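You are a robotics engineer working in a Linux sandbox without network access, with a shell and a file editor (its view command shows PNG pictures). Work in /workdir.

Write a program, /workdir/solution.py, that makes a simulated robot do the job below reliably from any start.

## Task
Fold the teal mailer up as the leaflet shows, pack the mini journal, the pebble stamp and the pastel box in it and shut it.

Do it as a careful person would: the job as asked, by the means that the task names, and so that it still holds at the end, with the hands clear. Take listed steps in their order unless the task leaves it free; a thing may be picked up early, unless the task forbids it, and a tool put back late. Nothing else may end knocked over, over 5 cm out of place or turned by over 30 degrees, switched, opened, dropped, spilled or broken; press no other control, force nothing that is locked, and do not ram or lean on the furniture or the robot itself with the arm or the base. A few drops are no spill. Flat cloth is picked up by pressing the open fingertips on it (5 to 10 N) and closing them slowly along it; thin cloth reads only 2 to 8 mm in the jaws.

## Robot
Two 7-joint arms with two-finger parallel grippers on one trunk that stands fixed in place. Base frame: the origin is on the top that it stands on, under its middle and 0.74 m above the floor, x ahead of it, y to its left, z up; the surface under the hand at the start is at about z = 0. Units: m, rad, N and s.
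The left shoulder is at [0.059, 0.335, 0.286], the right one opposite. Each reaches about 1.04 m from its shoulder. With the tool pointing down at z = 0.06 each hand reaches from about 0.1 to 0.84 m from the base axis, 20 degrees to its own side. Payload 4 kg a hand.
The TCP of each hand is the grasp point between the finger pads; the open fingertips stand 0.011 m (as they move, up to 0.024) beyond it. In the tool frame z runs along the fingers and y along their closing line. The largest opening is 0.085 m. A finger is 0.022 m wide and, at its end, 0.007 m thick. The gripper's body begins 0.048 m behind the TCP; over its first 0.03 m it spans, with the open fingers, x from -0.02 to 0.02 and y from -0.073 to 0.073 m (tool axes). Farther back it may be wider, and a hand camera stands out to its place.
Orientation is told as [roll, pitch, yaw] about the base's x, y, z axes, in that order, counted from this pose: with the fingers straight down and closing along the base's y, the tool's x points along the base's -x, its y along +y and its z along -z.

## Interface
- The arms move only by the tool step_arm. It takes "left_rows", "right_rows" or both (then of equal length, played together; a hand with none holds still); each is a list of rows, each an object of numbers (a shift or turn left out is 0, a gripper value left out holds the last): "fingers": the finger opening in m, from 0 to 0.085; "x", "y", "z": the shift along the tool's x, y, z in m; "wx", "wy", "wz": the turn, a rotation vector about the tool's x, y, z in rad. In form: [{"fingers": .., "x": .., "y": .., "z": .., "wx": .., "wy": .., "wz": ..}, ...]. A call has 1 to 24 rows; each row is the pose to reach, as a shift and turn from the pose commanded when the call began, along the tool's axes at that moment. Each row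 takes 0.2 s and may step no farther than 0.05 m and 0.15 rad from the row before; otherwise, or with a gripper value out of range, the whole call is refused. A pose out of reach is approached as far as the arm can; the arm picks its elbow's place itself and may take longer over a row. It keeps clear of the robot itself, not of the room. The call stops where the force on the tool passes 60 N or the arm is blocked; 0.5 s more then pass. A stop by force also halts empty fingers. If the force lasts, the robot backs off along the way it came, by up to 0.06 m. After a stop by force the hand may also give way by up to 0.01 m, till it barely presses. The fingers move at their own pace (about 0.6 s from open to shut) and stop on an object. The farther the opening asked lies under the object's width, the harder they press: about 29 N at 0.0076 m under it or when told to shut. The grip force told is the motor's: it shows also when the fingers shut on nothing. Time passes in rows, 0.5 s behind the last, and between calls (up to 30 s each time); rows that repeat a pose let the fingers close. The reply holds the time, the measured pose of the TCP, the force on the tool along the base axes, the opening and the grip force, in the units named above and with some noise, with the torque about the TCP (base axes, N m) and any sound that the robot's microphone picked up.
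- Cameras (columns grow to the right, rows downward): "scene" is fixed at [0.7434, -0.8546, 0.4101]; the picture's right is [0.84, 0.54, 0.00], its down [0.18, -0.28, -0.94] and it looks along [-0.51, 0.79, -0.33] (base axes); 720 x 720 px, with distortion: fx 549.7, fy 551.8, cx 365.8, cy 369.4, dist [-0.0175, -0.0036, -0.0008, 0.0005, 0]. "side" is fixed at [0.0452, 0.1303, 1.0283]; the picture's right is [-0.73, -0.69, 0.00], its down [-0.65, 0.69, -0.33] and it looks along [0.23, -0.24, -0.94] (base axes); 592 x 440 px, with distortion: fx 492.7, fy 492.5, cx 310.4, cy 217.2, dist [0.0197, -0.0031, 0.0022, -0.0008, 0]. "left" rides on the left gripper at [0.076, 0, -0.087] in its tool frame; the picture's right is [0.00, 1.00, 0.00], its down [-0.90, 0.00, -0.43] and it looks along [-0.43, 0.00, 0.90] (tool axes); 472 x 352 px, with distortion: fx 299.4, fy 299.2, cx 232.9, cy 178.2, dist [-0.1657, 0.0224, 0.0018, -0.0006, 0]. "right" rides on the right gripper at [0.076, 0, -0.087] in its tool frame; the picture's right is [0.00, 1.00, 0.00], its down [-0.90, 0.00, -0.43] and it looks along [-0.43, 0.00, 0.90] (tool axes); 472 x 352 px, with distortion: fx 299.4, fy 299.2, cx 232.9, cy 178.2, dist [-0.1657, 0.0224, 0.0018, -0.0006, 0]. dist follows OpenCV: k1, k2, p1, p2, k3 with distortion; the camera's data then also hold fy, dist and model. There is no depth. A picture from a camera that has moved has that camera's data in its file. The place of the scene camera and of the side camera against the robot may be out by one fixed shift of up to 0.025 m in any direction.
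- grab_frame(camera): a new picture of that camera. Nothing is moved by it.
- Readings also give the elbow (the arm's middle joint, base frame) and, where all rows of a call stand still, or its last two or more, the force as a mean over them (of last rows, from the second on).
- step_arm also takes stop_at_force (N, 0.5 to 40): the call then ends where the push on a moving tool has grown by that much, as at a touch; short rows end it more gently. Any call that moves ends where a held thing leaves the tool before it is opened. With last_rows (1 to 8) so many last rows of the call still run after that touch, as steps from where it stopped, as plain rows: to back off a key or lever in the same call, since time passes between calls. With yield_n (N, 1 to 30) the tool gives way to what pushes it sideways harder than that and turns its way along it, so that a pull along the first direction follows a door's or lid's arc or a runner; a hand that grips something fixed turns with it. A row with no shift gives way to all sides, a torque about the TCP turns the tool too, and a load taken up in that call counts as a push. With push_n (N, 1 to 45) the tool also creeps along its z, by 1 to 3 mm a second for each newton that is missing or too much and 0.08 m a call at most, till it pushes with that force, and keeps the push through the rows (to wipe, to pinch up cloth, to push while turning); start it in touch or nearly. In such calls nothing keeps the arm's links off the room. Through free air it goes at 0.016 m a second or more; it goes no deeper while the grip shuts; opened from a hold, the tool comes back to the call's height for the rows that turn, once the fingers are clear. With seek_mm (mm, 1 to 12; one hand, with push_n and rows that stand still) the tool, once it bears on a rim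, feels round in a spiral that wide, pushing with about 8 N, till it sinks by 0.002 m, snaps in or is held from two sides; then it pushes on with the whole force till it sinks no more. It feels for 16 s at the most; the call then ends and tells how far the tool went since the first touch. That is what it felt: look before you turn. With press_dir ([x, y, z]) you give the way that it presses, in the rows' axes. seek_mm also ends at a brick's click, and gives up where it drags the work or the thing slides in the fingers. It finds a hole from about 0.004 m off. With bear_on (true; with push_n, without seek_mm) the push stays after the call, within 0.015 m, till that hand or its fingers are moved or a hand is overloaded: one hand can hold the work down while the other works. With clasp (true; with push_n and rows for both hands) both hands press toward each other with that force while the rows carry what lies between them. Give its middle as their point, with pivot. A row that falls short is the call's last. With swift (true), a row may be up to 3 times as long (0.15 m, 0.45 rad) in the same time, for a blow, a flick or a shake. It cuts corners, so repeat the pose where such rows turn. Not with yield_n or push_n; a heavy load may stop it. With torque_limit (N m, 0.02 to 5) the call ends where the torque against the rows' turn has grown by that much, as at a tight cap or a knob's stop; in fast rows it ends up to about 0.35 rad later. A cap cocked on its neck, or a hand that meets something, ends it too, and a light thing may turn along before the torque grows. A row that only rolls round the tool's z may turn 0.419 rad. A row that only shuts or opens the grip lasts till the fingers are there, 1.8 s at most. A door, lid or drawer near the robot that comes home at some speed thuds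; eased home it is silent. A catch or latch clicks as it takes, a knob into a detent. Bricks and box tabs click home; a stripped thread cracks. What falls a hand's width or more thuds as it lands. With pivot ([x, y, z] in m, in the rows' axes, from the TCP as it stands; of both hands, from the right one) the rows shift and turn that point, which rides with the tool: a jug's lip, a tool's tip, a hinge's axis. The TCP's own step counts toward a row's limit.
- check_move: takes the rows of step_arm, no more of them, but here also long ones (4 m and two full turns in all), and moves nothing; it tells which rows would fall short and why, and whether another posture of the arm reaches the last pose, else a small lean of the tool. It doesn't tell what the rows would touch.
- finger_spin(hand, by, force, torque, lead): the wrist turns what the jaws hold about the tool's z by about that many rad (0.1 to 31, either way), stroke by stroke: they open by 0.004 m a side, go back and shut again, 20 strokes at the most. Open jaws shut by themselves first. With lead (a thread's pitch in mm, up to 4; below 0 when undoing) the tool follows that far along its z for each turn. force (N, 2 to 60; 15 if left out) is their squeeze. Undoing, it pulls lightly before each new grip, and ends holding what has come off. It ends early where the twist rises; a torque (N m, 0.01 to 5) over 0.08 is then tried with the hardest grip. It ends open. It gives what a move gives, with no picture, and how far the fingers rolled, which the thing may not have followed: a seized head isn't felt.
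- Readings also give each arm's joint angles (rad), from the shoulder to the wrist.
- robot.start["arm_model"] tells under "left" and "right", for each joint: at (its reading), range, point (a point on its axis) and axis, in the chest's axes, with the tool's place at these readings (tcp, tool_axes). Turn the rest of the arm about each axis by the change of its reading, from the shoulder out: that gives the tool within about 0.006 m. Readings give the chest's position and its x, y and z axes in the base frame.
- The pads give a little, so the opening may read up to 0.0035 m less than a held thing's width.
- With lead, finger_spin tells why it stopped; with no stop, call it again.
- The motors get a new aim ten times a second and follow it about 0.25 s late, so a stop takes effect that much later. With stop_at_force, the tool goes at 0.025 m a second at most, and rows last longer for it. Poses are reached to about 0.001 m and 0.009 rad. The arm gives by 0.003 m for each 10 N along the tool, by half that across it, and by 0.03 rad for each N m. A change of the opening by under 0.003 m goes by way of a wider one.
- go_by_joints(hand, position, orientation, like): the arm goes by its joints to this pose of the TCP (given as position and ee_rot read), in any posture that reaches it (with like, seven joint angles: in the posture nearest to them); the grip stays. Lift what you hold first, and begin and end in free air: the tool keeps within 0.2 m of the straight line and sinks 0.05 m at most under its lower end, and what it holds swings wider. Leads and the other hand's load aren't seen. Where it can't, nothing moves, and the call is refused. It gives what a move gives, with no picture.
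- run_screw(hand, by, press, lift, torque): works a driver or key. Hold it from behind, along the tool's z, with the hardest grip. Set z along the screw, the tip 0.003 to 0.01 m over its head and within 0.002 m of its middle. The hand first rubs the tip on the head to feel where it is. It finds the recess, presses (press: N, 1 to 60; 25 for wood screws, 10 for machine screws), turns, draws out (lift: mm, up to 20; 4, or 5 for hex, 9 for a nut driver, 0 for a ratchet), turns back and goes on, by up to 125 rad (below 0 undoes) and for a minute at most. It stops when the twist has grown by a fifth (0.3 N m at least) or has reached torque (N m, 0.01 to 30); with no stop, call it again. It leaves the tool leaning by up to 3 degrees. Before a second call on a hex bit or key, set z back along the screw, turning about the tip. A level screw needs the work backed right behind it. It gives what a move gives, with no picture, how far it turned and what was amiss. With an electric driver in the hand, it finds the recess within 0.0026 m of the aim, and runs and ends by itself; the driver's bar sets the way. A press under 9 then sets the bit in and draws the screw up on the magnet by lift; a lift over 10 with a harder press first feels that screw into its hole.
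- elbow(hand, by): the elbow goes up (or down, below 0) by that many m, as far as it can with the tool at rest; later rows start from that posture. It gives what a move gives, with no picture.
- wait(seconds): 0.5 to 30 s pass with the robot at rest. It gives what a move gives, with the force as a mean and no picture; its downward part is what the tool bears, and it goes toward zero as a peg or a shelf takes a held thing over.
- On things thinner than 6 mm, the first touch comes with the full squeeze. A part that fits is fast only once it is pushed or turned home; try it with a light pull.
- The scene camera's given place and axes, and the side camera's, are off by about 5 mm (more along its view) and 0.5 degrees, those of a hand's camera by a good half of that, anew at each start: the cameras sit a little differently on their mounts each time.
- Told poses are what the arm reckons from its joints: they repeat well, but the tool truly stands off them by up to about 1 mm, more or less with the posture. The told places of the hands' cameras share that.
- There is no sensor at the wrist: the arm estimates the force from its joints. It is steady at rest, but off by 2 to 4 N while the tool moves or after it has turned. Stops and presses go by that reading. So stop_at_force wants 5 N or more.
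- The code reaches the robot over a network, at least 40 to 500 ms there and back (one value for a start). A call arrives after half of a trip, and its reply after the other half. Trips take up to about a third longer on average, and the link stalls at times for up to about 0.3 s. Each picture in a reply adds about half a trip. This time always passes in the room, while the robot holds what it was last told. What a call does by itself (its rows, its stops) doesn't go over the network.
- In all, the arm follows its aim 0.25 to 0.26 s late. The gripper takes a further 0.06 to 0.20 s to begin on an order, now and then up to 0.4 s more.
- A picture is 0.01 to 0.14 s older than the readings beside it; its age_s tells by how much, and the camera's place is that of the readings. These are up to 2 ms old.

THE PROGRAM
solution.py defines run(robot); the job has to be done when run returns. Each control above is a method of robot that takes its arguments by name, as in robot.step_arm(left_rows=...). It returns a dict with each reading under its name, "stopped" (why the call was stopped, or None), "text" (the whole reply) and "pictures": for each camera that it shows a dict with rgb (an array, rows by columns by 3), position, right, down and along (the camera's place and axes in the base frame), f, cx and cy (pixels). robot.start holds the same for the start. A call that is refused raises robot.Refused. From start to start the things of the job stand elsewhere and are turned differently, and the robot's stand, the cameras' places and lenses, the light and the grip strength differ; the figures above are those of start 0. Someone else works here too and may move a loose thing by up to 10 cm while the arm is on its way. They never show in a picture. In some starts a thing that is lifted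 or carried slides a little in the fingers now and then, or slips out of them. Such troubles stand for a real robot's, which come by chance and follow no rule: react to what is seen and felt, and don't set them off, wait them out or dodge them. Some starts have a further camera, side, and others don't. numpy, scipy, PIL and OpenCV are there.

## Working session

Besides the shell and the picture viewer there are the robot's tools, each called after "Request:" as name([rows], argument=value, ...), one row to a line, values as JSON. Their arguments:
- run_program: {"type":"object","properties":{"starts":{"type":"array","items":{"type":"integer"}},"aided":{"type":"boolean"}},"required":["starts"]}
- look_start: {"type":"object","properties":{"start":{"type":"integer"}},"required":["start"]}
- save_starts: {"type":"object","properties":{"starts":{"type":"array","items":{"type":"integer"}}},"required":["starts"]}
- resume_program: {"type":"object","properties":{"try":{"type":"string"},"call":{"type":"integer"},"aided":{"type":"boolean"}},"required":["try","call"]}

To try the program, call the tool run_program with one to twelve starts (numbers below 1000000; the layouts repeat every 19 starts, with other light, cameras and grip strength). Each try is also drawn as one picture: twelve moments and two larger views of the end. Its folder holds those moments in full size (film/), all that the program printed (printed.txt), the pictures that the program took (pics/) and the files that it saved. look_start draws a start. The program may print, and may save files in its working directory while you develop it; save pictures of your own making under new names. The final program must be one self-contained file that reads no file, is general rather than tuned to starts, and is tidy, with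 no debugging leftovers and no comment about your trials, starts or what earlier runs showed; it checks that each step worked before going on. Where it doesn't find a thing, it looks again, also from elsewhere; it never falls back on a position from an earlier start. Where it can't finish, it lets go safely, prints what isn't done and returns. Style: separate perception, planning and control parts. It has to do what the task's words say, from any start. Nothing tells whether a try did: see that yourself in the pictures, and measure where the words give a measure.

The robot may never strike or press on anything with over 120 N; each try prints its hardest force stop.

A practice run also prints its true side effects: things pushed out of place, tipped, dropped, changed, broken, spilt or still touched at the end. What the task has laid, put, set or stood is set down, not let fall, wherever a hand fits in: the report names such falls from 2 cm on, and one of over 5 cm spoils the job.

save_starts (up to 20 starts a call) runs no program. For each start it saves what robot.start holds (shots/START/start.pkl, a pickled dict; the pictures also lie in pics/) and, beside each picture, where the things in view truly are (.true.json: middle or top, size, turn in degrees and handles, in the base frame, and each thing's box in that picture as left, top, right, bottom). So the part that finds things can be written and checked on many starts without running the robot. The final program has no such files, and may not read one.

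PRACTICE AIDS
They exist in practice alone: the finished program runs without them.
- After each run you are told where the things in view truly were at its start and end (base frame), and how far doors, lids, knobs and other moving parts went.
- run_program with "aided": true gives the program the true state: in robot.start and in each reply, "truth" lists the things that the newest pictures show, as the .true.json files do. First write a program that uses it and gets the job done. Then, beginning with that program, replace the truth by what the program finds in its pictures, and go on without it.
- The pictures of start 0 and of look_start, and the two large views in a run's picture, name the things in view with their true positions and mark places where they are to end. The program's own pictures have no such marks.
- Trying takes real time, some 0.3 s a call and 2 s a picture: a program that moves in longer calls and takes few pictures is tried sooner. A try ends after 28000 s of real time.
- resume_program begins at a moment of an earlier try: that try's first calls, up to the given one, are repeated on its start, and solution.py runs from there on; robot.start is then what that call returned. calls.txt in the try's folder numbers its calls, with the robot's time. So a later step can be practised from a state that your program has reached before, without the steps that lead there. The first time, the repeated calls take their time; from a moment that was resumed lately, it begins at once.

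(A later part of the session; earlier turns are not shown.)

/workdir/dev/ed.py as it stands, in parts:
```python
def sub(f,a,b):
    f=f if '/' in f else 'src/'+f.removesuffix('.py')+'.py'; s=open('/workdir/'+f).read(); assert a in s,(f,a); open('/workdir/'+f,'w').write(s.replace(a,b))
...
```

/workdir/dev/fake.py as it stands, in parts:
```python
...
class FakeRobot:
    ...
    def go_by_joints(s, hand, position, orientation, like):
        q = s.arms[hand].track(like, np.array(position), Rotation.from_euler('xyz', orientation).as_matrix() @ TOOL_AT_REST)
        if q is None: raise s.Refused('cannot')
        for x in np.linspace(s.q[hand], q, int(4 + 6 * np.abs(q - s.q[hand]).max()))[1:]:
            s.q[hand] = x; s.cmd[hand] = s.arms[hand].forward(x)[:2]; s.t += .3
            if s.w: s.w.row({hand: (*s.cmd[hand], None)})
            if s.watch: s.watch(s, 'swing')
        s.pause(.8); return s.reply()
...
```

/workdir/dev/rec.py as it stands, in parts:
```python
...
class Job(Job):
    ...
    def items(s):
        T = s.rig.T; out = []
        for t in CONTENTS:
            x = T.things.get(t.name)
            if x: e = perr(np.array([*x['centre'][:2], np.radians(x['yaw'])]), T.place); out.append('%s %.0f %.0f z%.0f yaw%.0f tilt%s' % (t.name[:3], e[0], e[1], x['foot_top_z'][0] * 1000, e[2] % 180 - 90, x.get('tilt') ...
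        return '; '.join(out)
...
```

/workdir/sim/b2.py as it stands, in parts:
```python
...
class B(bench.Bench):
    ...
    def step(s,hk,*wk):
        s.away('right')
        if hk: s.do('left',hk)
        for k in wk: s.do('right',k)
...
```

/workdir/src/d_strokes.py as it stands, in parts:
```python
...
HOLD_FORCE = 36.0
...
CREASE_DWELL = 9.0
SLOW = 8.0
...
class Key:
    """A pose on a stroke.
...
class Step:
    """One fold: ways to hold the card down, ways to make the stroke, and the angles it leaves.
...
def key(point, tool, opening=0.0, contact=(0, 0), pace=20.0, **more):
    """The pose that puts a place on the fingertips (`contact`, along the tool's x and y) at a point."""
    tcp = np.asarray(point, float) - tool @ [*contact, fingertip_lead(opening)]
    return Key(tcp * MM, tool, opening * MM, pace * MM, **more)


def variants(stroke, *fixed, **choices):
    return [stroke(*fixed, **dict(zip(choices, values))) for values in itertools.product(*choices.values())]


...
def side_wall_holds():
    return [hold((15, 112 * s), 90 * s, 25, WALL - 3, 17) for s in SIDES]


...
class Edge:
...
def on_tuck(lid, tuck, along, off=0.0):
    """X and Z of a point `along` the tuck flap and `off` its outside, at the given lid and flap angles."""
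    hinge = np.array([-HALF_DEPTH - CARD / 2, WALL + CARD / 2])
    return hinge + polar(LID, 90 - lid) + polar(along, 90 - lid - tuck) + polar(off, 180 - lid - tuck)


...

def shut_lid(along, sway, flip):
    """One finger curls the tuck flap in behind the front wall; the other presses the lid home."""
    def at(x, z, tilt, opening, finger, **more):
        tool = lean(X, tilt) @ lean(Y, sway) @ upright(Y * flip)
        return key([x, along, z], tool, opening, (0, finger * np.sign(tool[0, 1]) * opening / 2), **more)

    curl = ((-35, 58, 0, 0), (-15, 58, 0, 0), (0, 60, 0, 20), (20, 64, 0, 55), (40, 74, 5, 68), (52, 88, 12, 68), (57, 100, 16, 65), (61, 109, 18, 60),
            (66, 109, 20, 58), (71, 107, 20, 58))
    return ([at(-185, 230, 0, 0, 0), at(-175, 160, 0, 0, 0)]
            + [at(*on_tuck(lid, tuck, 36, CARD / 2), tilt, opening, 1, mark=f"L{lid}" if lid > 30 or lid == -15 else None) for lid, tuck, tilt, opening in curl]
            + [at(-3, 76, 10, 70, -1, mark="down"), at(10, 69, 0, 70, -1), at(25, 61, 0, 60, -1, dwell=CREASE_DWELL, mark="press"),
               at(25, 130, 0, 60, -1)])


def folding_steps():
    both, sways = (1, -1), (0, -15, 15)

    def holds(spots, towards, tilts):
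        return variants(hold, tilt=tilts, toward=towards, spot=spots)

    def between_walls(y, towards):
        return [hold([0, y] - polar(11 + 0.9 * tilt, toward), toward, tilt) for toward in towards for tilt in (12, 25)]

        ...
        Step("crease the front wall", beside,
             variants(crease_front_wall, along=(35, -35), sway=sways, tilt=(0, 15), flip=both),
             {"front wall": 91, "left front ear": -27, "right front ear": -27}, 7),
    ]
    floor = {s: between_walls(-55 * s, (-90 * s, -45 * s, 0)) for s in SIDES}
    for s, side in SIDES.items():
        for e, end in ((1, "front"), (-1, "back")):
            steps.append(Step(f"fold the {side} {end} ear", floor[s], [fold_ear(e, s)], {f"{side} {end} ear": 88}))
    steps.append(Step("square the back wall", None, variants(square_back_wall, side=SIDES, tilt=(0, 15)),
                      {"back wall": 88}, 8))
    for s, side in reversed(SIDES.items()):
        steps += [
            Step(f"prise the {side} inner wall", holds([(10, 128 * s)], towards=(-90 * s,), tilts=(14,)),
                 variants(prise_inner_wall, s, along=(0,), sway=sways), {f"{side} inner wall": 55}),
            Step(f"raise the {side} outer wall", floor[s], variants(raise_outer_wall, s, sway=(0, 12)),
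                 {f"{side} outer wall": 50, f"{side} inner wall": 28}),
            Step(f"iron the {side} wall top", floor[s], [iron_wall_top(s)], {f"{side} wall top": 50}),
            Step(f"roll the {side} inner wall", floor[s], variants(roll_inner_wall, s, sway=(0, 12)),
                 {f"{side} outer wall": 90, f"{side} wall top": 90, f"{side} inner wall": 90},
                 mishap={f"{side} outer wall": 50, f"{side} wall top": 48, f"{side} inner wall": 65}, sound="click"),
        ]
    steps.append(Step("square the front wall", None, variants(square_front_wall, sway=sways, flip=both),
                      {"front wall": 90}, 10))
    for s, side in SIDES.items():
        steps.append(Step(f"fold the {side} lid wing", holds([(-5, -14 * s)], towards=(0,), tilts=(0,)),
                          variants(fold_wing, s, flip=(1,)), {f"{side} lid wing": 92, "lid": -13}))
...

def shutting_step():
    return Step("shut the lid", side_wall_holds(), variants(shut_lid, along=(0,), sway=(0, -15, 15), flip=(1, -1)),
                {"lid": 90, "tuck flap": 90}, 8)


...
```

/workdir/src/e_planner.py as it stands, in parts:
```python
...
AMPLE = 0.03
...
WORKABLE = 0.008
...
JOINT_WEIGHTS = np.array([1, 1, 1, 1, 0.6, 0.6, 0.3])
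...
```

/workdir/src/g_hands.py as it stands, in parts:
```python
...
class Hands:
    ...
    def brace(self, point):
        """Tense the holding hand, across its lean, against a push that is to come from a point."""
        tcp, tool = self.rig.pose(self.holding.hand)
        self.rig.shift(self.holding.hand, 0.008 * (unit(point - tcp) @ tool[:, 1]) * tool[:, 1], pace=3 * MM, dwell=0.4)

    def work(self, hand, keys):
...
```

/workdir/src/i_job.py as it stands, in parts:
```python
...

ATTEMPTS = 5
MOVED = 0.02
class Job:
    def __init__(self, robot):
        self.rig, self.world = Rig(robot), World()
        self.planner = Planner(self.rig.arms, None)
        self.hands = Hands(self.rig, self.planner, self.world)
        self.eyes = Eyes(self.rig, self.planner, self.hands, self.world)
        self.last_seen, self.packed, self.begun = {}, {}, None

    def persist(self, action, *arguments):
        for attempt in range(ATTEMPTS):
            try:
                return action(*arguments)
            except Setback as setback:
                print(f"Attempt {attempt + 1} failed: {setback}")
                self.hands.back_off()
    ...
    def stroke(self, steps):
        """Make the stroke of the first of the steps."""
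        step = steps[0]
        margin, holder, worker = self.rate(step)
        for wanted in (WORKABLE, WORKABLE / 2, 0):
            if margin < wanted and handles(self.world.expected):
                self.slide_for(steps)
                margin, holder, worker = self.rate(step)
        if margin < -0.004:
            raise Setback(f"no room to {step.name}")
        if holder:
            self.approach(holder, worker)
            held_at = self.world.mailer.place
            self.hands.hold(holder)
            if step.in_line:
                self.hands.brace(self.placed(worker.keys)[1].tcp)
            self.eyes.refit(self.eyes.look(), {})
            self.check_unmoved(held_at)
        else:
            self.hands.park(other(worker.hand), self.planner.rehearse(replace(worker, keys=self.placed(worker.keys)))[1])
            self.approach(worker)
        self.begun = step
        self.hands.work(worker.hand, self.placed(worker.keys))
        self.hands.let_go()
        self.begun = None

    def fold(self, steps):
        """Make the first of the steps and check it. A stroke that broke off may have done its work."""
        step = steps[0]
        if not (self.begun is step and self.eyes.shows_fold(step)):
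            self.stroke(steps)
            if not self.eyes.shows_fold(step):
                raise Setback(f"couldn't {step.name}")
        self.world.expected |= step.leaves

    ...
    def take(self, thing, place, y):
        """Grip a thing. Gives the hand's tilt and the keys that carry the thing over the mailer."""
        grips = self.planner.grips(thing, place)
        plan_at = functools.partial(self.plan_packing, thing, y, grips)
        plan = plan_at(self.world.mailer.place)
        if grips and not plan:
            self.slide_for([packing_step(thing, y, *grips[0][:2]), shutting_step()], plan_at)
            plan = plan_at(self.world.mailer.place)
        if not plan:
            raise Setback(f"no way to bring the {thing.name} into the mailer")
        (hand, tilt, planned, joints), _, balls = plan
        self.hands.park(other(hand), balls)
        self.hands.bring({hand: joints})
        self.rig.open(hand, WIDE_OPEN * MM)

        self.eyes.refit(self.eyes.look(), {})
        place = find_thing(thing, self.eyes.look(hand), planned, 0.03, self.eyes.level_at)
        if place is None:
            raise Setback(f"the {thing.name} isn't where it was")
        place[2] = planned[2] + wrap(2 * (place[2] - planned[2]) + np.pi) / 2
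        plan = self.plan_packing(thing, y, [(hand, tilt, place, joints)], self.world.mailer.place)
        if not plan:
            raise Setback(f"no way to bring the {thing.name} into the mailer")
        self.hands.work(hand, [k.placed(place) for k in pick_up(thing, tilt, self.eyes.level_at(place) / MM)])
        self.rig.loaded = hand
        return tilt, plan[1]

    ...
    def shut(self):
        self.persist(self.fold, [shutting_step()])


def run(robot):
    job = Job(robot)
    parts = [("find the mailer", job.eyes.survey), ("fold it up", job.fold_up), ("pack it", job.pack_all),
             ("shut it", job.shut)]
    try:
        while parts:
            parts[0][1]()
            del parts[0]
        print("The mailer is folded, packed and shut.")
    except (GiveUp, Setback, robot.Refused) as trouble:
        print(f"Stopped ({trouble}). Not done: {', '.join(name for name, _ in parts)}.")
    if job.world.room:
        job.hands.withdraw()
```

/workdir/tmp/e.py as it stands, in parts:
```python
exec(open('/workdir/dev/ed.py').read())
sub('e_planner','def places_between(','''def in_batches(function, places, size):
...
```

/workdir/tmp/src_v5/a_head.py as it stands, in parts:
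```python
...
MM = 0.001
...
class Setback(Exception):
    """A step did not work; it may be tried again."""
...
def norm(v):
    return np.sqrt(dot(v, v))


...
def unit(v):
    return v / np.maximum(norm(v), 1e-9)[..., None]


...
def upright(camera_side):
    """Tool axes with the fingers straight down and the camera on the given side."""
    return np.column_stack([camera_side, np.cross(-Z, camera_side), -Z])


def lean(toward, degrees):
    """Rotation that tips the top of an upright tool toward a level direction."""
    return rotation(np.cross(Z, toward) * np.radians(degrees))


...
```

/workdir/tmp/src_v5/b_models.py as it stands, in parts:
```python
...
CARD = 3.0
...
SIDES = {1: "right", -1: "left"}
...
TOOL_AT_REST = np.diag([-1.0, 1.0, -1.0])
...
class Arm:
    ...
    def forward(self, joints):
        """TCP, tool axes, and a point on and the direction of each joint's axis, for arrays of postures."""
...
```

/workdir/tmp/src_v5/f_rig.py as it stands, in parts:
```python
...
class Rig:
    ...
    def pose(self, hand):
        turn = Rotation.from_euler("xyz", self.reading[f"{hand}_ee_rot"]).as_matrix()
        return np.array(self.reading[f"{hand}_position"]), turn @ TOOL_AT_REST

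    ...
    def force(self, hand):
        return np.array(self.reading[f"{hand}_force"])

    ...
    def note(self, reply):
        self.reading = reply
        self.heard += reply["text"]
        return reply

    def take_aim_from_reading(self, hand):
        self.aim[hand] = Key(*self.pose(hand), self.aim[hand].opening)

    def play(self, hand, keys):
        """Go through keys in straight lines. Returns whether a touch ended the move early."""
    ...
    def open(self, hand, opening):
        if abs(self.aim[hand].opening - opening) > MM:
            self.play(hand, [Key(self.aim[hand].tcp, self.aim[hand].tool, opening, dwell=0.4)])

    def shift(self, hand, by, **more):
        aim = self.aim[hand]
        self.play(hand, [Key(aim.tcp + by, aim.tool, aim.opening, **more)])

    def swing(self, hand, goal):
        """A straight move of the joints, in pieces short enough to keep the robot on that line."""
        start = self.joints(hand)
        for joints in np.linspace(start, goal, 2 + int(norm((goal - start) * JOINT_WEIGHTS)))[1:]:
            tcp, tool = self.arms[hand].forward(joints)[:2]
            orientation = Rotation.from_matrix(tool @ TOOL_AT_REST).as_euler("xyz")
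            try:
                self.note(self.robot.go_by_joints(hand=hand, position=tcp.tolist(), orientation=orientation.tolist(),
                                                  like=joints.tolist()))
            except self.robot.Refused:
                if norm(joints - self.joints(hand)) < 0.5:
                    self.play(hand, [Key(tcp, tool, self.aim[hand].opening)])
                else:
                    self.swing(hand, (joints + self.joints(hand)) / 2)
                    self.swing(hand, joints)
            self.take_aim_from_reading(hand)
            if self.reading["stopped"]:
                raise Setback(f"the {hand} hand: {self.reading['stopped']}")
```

```bash
cd /workdir; cat dev/ed.py; python3 - <<'E'
exec(open('dev/ed.py').read())
s=open('src/f_rig.py').read()
s=s[:s.index("    def swing(self, hand, goal):")]+'''    def turn_joints(self, hand, joints):
        """Go to a posture by the joints. Tells whether the robot took the call."""
        tcp, tool = self.arms[hand].forward(joints)[:2]
        orientation = Rotation.from_matrix(tool @ TOOL_AT_REST).as_euler("xyz")
        try:
            self.note(self.robot.go_by_joints(hand=hand, position=tcp.tolist(), orientation=orientation.tolist(),
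                                              like=joints.tolist()))
        except self.robot.Refused:
            return False
        self.take_aim_from_reading(hand)
        if self.reading["stopped"]:
            raise Setback(f"the {hand} hand: {self.reading['stopped']}")
        return True

    def swing(self, hand, goal):
        """A straight move of the joints, in pieces short enough to keep the robot on that line.

        A piece that is refused is cut shorter, and made in rows where that doesn't help.
        """
        start = self.joints(hand)
        for joints in np.linspace(start, goal, 2 + int(norm((goal - start) * JOINT_WEIGHTS)))[1:]:
            if not self.turn_joints(hand, joints):
                for nearer in np.linspace(self.joints(hand), joints, 5)[1:]:
                    if not self.turn_joints(hand, nearer):
                        self.play(hand, [Key(*self.arms[hand].forward(nearer)[:2], self.aim[hand].opening)])


'''
open('src/f_rig.py','w').write(s)
sub('g_hands','''        tcp, tool = self.rig.pose(self.holding.hand)
        self.rig.shift(self.holding.hand, 0.008 * (unit(point - tcp) @ tool[:, 1]) * tool[:, 1], pace=3 * MM, dwell=0.4)
''','''        hand = self.holding.hand
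        tcp, tool = self.rig.pose(hand)
        for _ in range(3):
            if norm(self.rig.force(hand)) < HOLD_FORCE + 6:
                self.rig.shift(hand, 0.0027 * (unit(point - tcp) @ tool[:, 1]) * tool[:, 1], dwell=0.4)
''')
s=open('src/d_strokes.py').read()
a=s.index("def shut_lid("); z=s.index("def folding_steps")
s=s[:a]+'''def shut_lid(lid, tuck, sway, flip):
    """One finger curls the tuck flap in behind the front wall; the other presses the lid home.

    A lid that is half down, with its flap outside, is taken from there. Last, the jaws set the front wall upright.
    """
    def at(x, z, tilt, opening, finger, **more):
        tool = lean(X, tilt) @ lean(Y, sway) @ upright(Y * flip)
        return key([x, 0, z], tool, opening, (0, finger * np.sign(tool[0, 1]) * opening / 2), **more)

    def curl(lid, tuck, tilt, opening, along=36, off=CARD / 2, **more):
        return at(*on_tuck(lid, tuck, along, off), tilt, opening, 1, **more)

    if lid > 10 and lid + tuck < 150:
        way_in = [at(90, 200, 15, 68, 1), curl(lid, tuck, 15, 68, 47, 20), curl(lid, tuck, 15, 68, 47),
                  curl(min(lid + 3, 56), max(tuck, 70), 15, 68, 47, pace=SLOW), curl(52, 93, 15, 68, 45, pace=SLOW)]
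    else:
        way_in = [at(-185, 230, 0, 0, 0), at(-175, 160, 0, 0, 0), curl(-35, 58, 0, 0), curl(-15, 58, 0, 0),
                  curl(0, 60, 0, 20), curl(20, 64, 0, 55), curl(40, 74, 5, 68), curl(52, 92, 12, 67)]
    tucking = [curl(56, 106, 16, 62), curl(61, 113, 18, 58), curl(66, 114, 20, 55), curl(71, 111, 20, 55, dwell=0.4)]
    pressing = [at(-6, 79, 10, 55, -1), at(-3, 75, 4, 68, -1), at(10, 69, 0, 68, -1),
                at(25, 61, 0, 58, -1, dwell=CREASE_DWELL)]
    squaring = [at(25, 62, 18, 48, -1), at(25, 62, 18, 34, -1, dwell=1), at(25, 64, 18, 51, -1, dwell=0.4)]
    return way_in + tucking + pressing + squaring + [at(25, 130, 10, 58, -1)]


'''+s[z:]
open('src/d_strokes.py','w').write(s)
sub('d_strokes','''def shutting_step():
    return Step("shut the lid", side_wall_holds(), variants(shut_lid, along=(0,), sway=(0, -15, 15), flip=(1, -1)),
                {"lid": 90, "tuck flap": 90}, 8)
''','''def shutting_step(folds):
    strokes = variants(shut_lid, folds["lid"], folds["tuck flap"], sway=(0, -15, 15), flip=(1, -1))
    return Step("shut the lid", side_wall_holds(), strokes, {"lid": 90, "tuck flap": 90}, 8)
''')
sub('d_strokes','''    steps.append(Step("square the back wall", None, variants(square_back_wall, side=SIDES, tilt=(0, 15)),
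                      {"back wall": 88}, 8))
    for s, side in reversed(SIDES.items()):
        steps += [
            Step(f"prise the {side} inner wall", holds([(10, 128 * s)], towards=(-90 * s,), tilts=(14,)),
                 variants(prise_inner_wall, s, along=(0,), sway=sways), {f"{side} inner wall": 55}),
''','''    for s, side in reversed(SIDES.items()):
        steps.append(Step(f"prise the {side} inner wall", holds([(10, 128 * s)], towards=(-90 * s,), tilts=(14,)),
                          variants(prise_inner_wall, s, along=(0,), sway=sways), {f"{side} inner wall": 55}))
        if side == "left":
            steps.append(Step("square the back wall", None, variants(square_back_wall, side=SIDES, tilt=(0, 15)),
                              {"back wall": 88}, 8))
        steps += [
''')
sub('i_job','shutting_step()], plan_at)','shutting_step(self.world.expected)], plan_at)')
sub('i_job','self.persist(self.fold, [shutting_step()])','self.persist(lambda: self.fold([shutting_step(self.world.mailer.folds)]))')
sub('i_job','self.begun = step\n','self.begun = step.name\n')
sub('i_job','self.begun is step and','self.begun == step.name and')
sub('i_job','''{}, {}, None

    def persist(self, action, *arguments):
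        for attempt in range(ATTEMPTS):
''','''{}, {}, None
        self.wanted_margin = WORKABLE

    def persist(self, action, *arguments):
        """Try an action several times, asking for more room once it has failed twice."""
        for attempt in range(ATTEMPTS):
            self.wanted_margin = WORKABLE if attempt < 2 else 0.8 * AMPLE
''')
sub('i_job','for wanted in (WORKABLE, WORKABLE / 2, 0):','for wanted in (self.wanted_margin, WORKABLE / 2, 0):')
sub('i_job','ATTEMPTS = 5','ATTEMPTS = 6')
sub('i_job','except (GiveUp, Setback, robot.Refused) as trouble:','except Exception as trouble:')
E
grep -n "shutting_step" dev/*.py; sed -n 1,113p src/a_head.py
```

```text
def sub(f,a,b):
    f=f if '/' in f else 'src/'+f.removesuffix('.py')+'.py'; s=open('/workdir/'+f).read(); assert a in s,(f,a); open('/workdir/'+f,'w').write(s.replace(a,b))
def cut(f,a,z,b):
    f=f if '/' in f else 'src/'+f.removesuffix('.py')+'.py'; s=open('/workdir/'+f).read(); i=s.index(a); j=s.index(z,i) if z else len(s); open('/workdir/'+f,'w').write(s[:i]+b+s[j:])
dev/rp.py:23:STEPS={s.name:s for s in folding_steps()+[shutting_step()]}
dev/x1.py:8:        for step in S[17:] + [shutting_step()]:
"""Fold the teal mailer, pack the three things in it and shut it.

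One hand holds the card down while the other makes a fold. Creases are bent past
their final angle and held there, because the card springs back. When the arms
cannot make a fold where the mailer lies, the mailer is slid to a better place.

Mailer frame: origin under the middle of its floor, X towards the front wall,
Z up. The card and the strokes on it are given in mm and degrees, all else in m
and rad.
"""
import contextlib
import functools
import itertools
import re
from dataclasses import dataclass, field, replace

import cv2
import numpy as np
from scipy import ndimage, sparse
from scipy.sparse.csgraph import dijkstra
from scipy.spatial import cKDTree
from scipy.spatial.distance import cdist
from scipy.spatial.transform import Rotation

HANDS = ("left", "right")
MM = 0.001
X, Y, Z = np.eye(3)


class Setback(Exception):
    """A step did not work; it may be tried again."""


class GiveUp(Exception):
    """The job cannot be finished."""


# ======================================================================
# Geometry
# ======================================================================

def other(hand):
    return HANDS[hand == "left"]


def norm(v):
    return np.sqrt(dot(v, v))


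def dot(a, b):
    return np.einsum("...i,...i->...", a, b)


def unit(v):
    return v / np.maximum(norm(v), 1e-9)[..., None]


def wrap(angle):
    return (angle + np.pi) % (2 * np.pi) - np.pi


def polar(radius, degrees):
    return radius * np.array([np.cos(np.radians(degrees)), np.sin(np.radians(degrees))])


def rotation(vector):
    return Rotation.from_rotvec(vector).as_matrix()


def turn_between(a, b):
    """Rotation vector, in the axes of a, that turns a into b."""
    return Rotation.from_matrix(a.T @ b).as_rotvec()


def angle_about(a, b, axis):
    return np.arctan2(dot(np.cross(a, b), axis), dot(a, b))


def upright(camera_side):
    """Tool axes with the fingers straight down and the camera on the given side."""
    return np.column_stack([camera_side, np.cross(-Z, camera_side), -Z])


def lean(toward, degrees):
    """Rotation that tips the top of an upright tool toward a level direction."""
    return rotation(np.cross(Z, toward) * np.radians(degrees))


def heading(degrees):
    return np.append(polar(1.0, degrees), 0.0)


def frame_of(place):
    """Origin and axes of places (x, y, yaw) on the table."""
    place = np.asarray(place, float)
    return place * [1, 1, 0], rotation(place * [0, 0, 1])


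def to_world(place, points):
    origin, axes = frame_of(place)
    return points @ np.swapaxes(axes, -1, -2) + origin[..., None, :]


def along_outline(polygon, spacing):
    """Points at about the given spacing round a polygon, and the direction of their edges."""
    points, directions = [], []
    for a, b in zip(polygon, np.roll(polygon, -1, axis=0)):
        count = max(1, round(norm(b - a) / spacing))
        points += [a + (b - a) * (i + 0.5) / count for i in range(count)]
        directions += [unit(b - a)] * count
    return np.array(points), np.array(directions)
```

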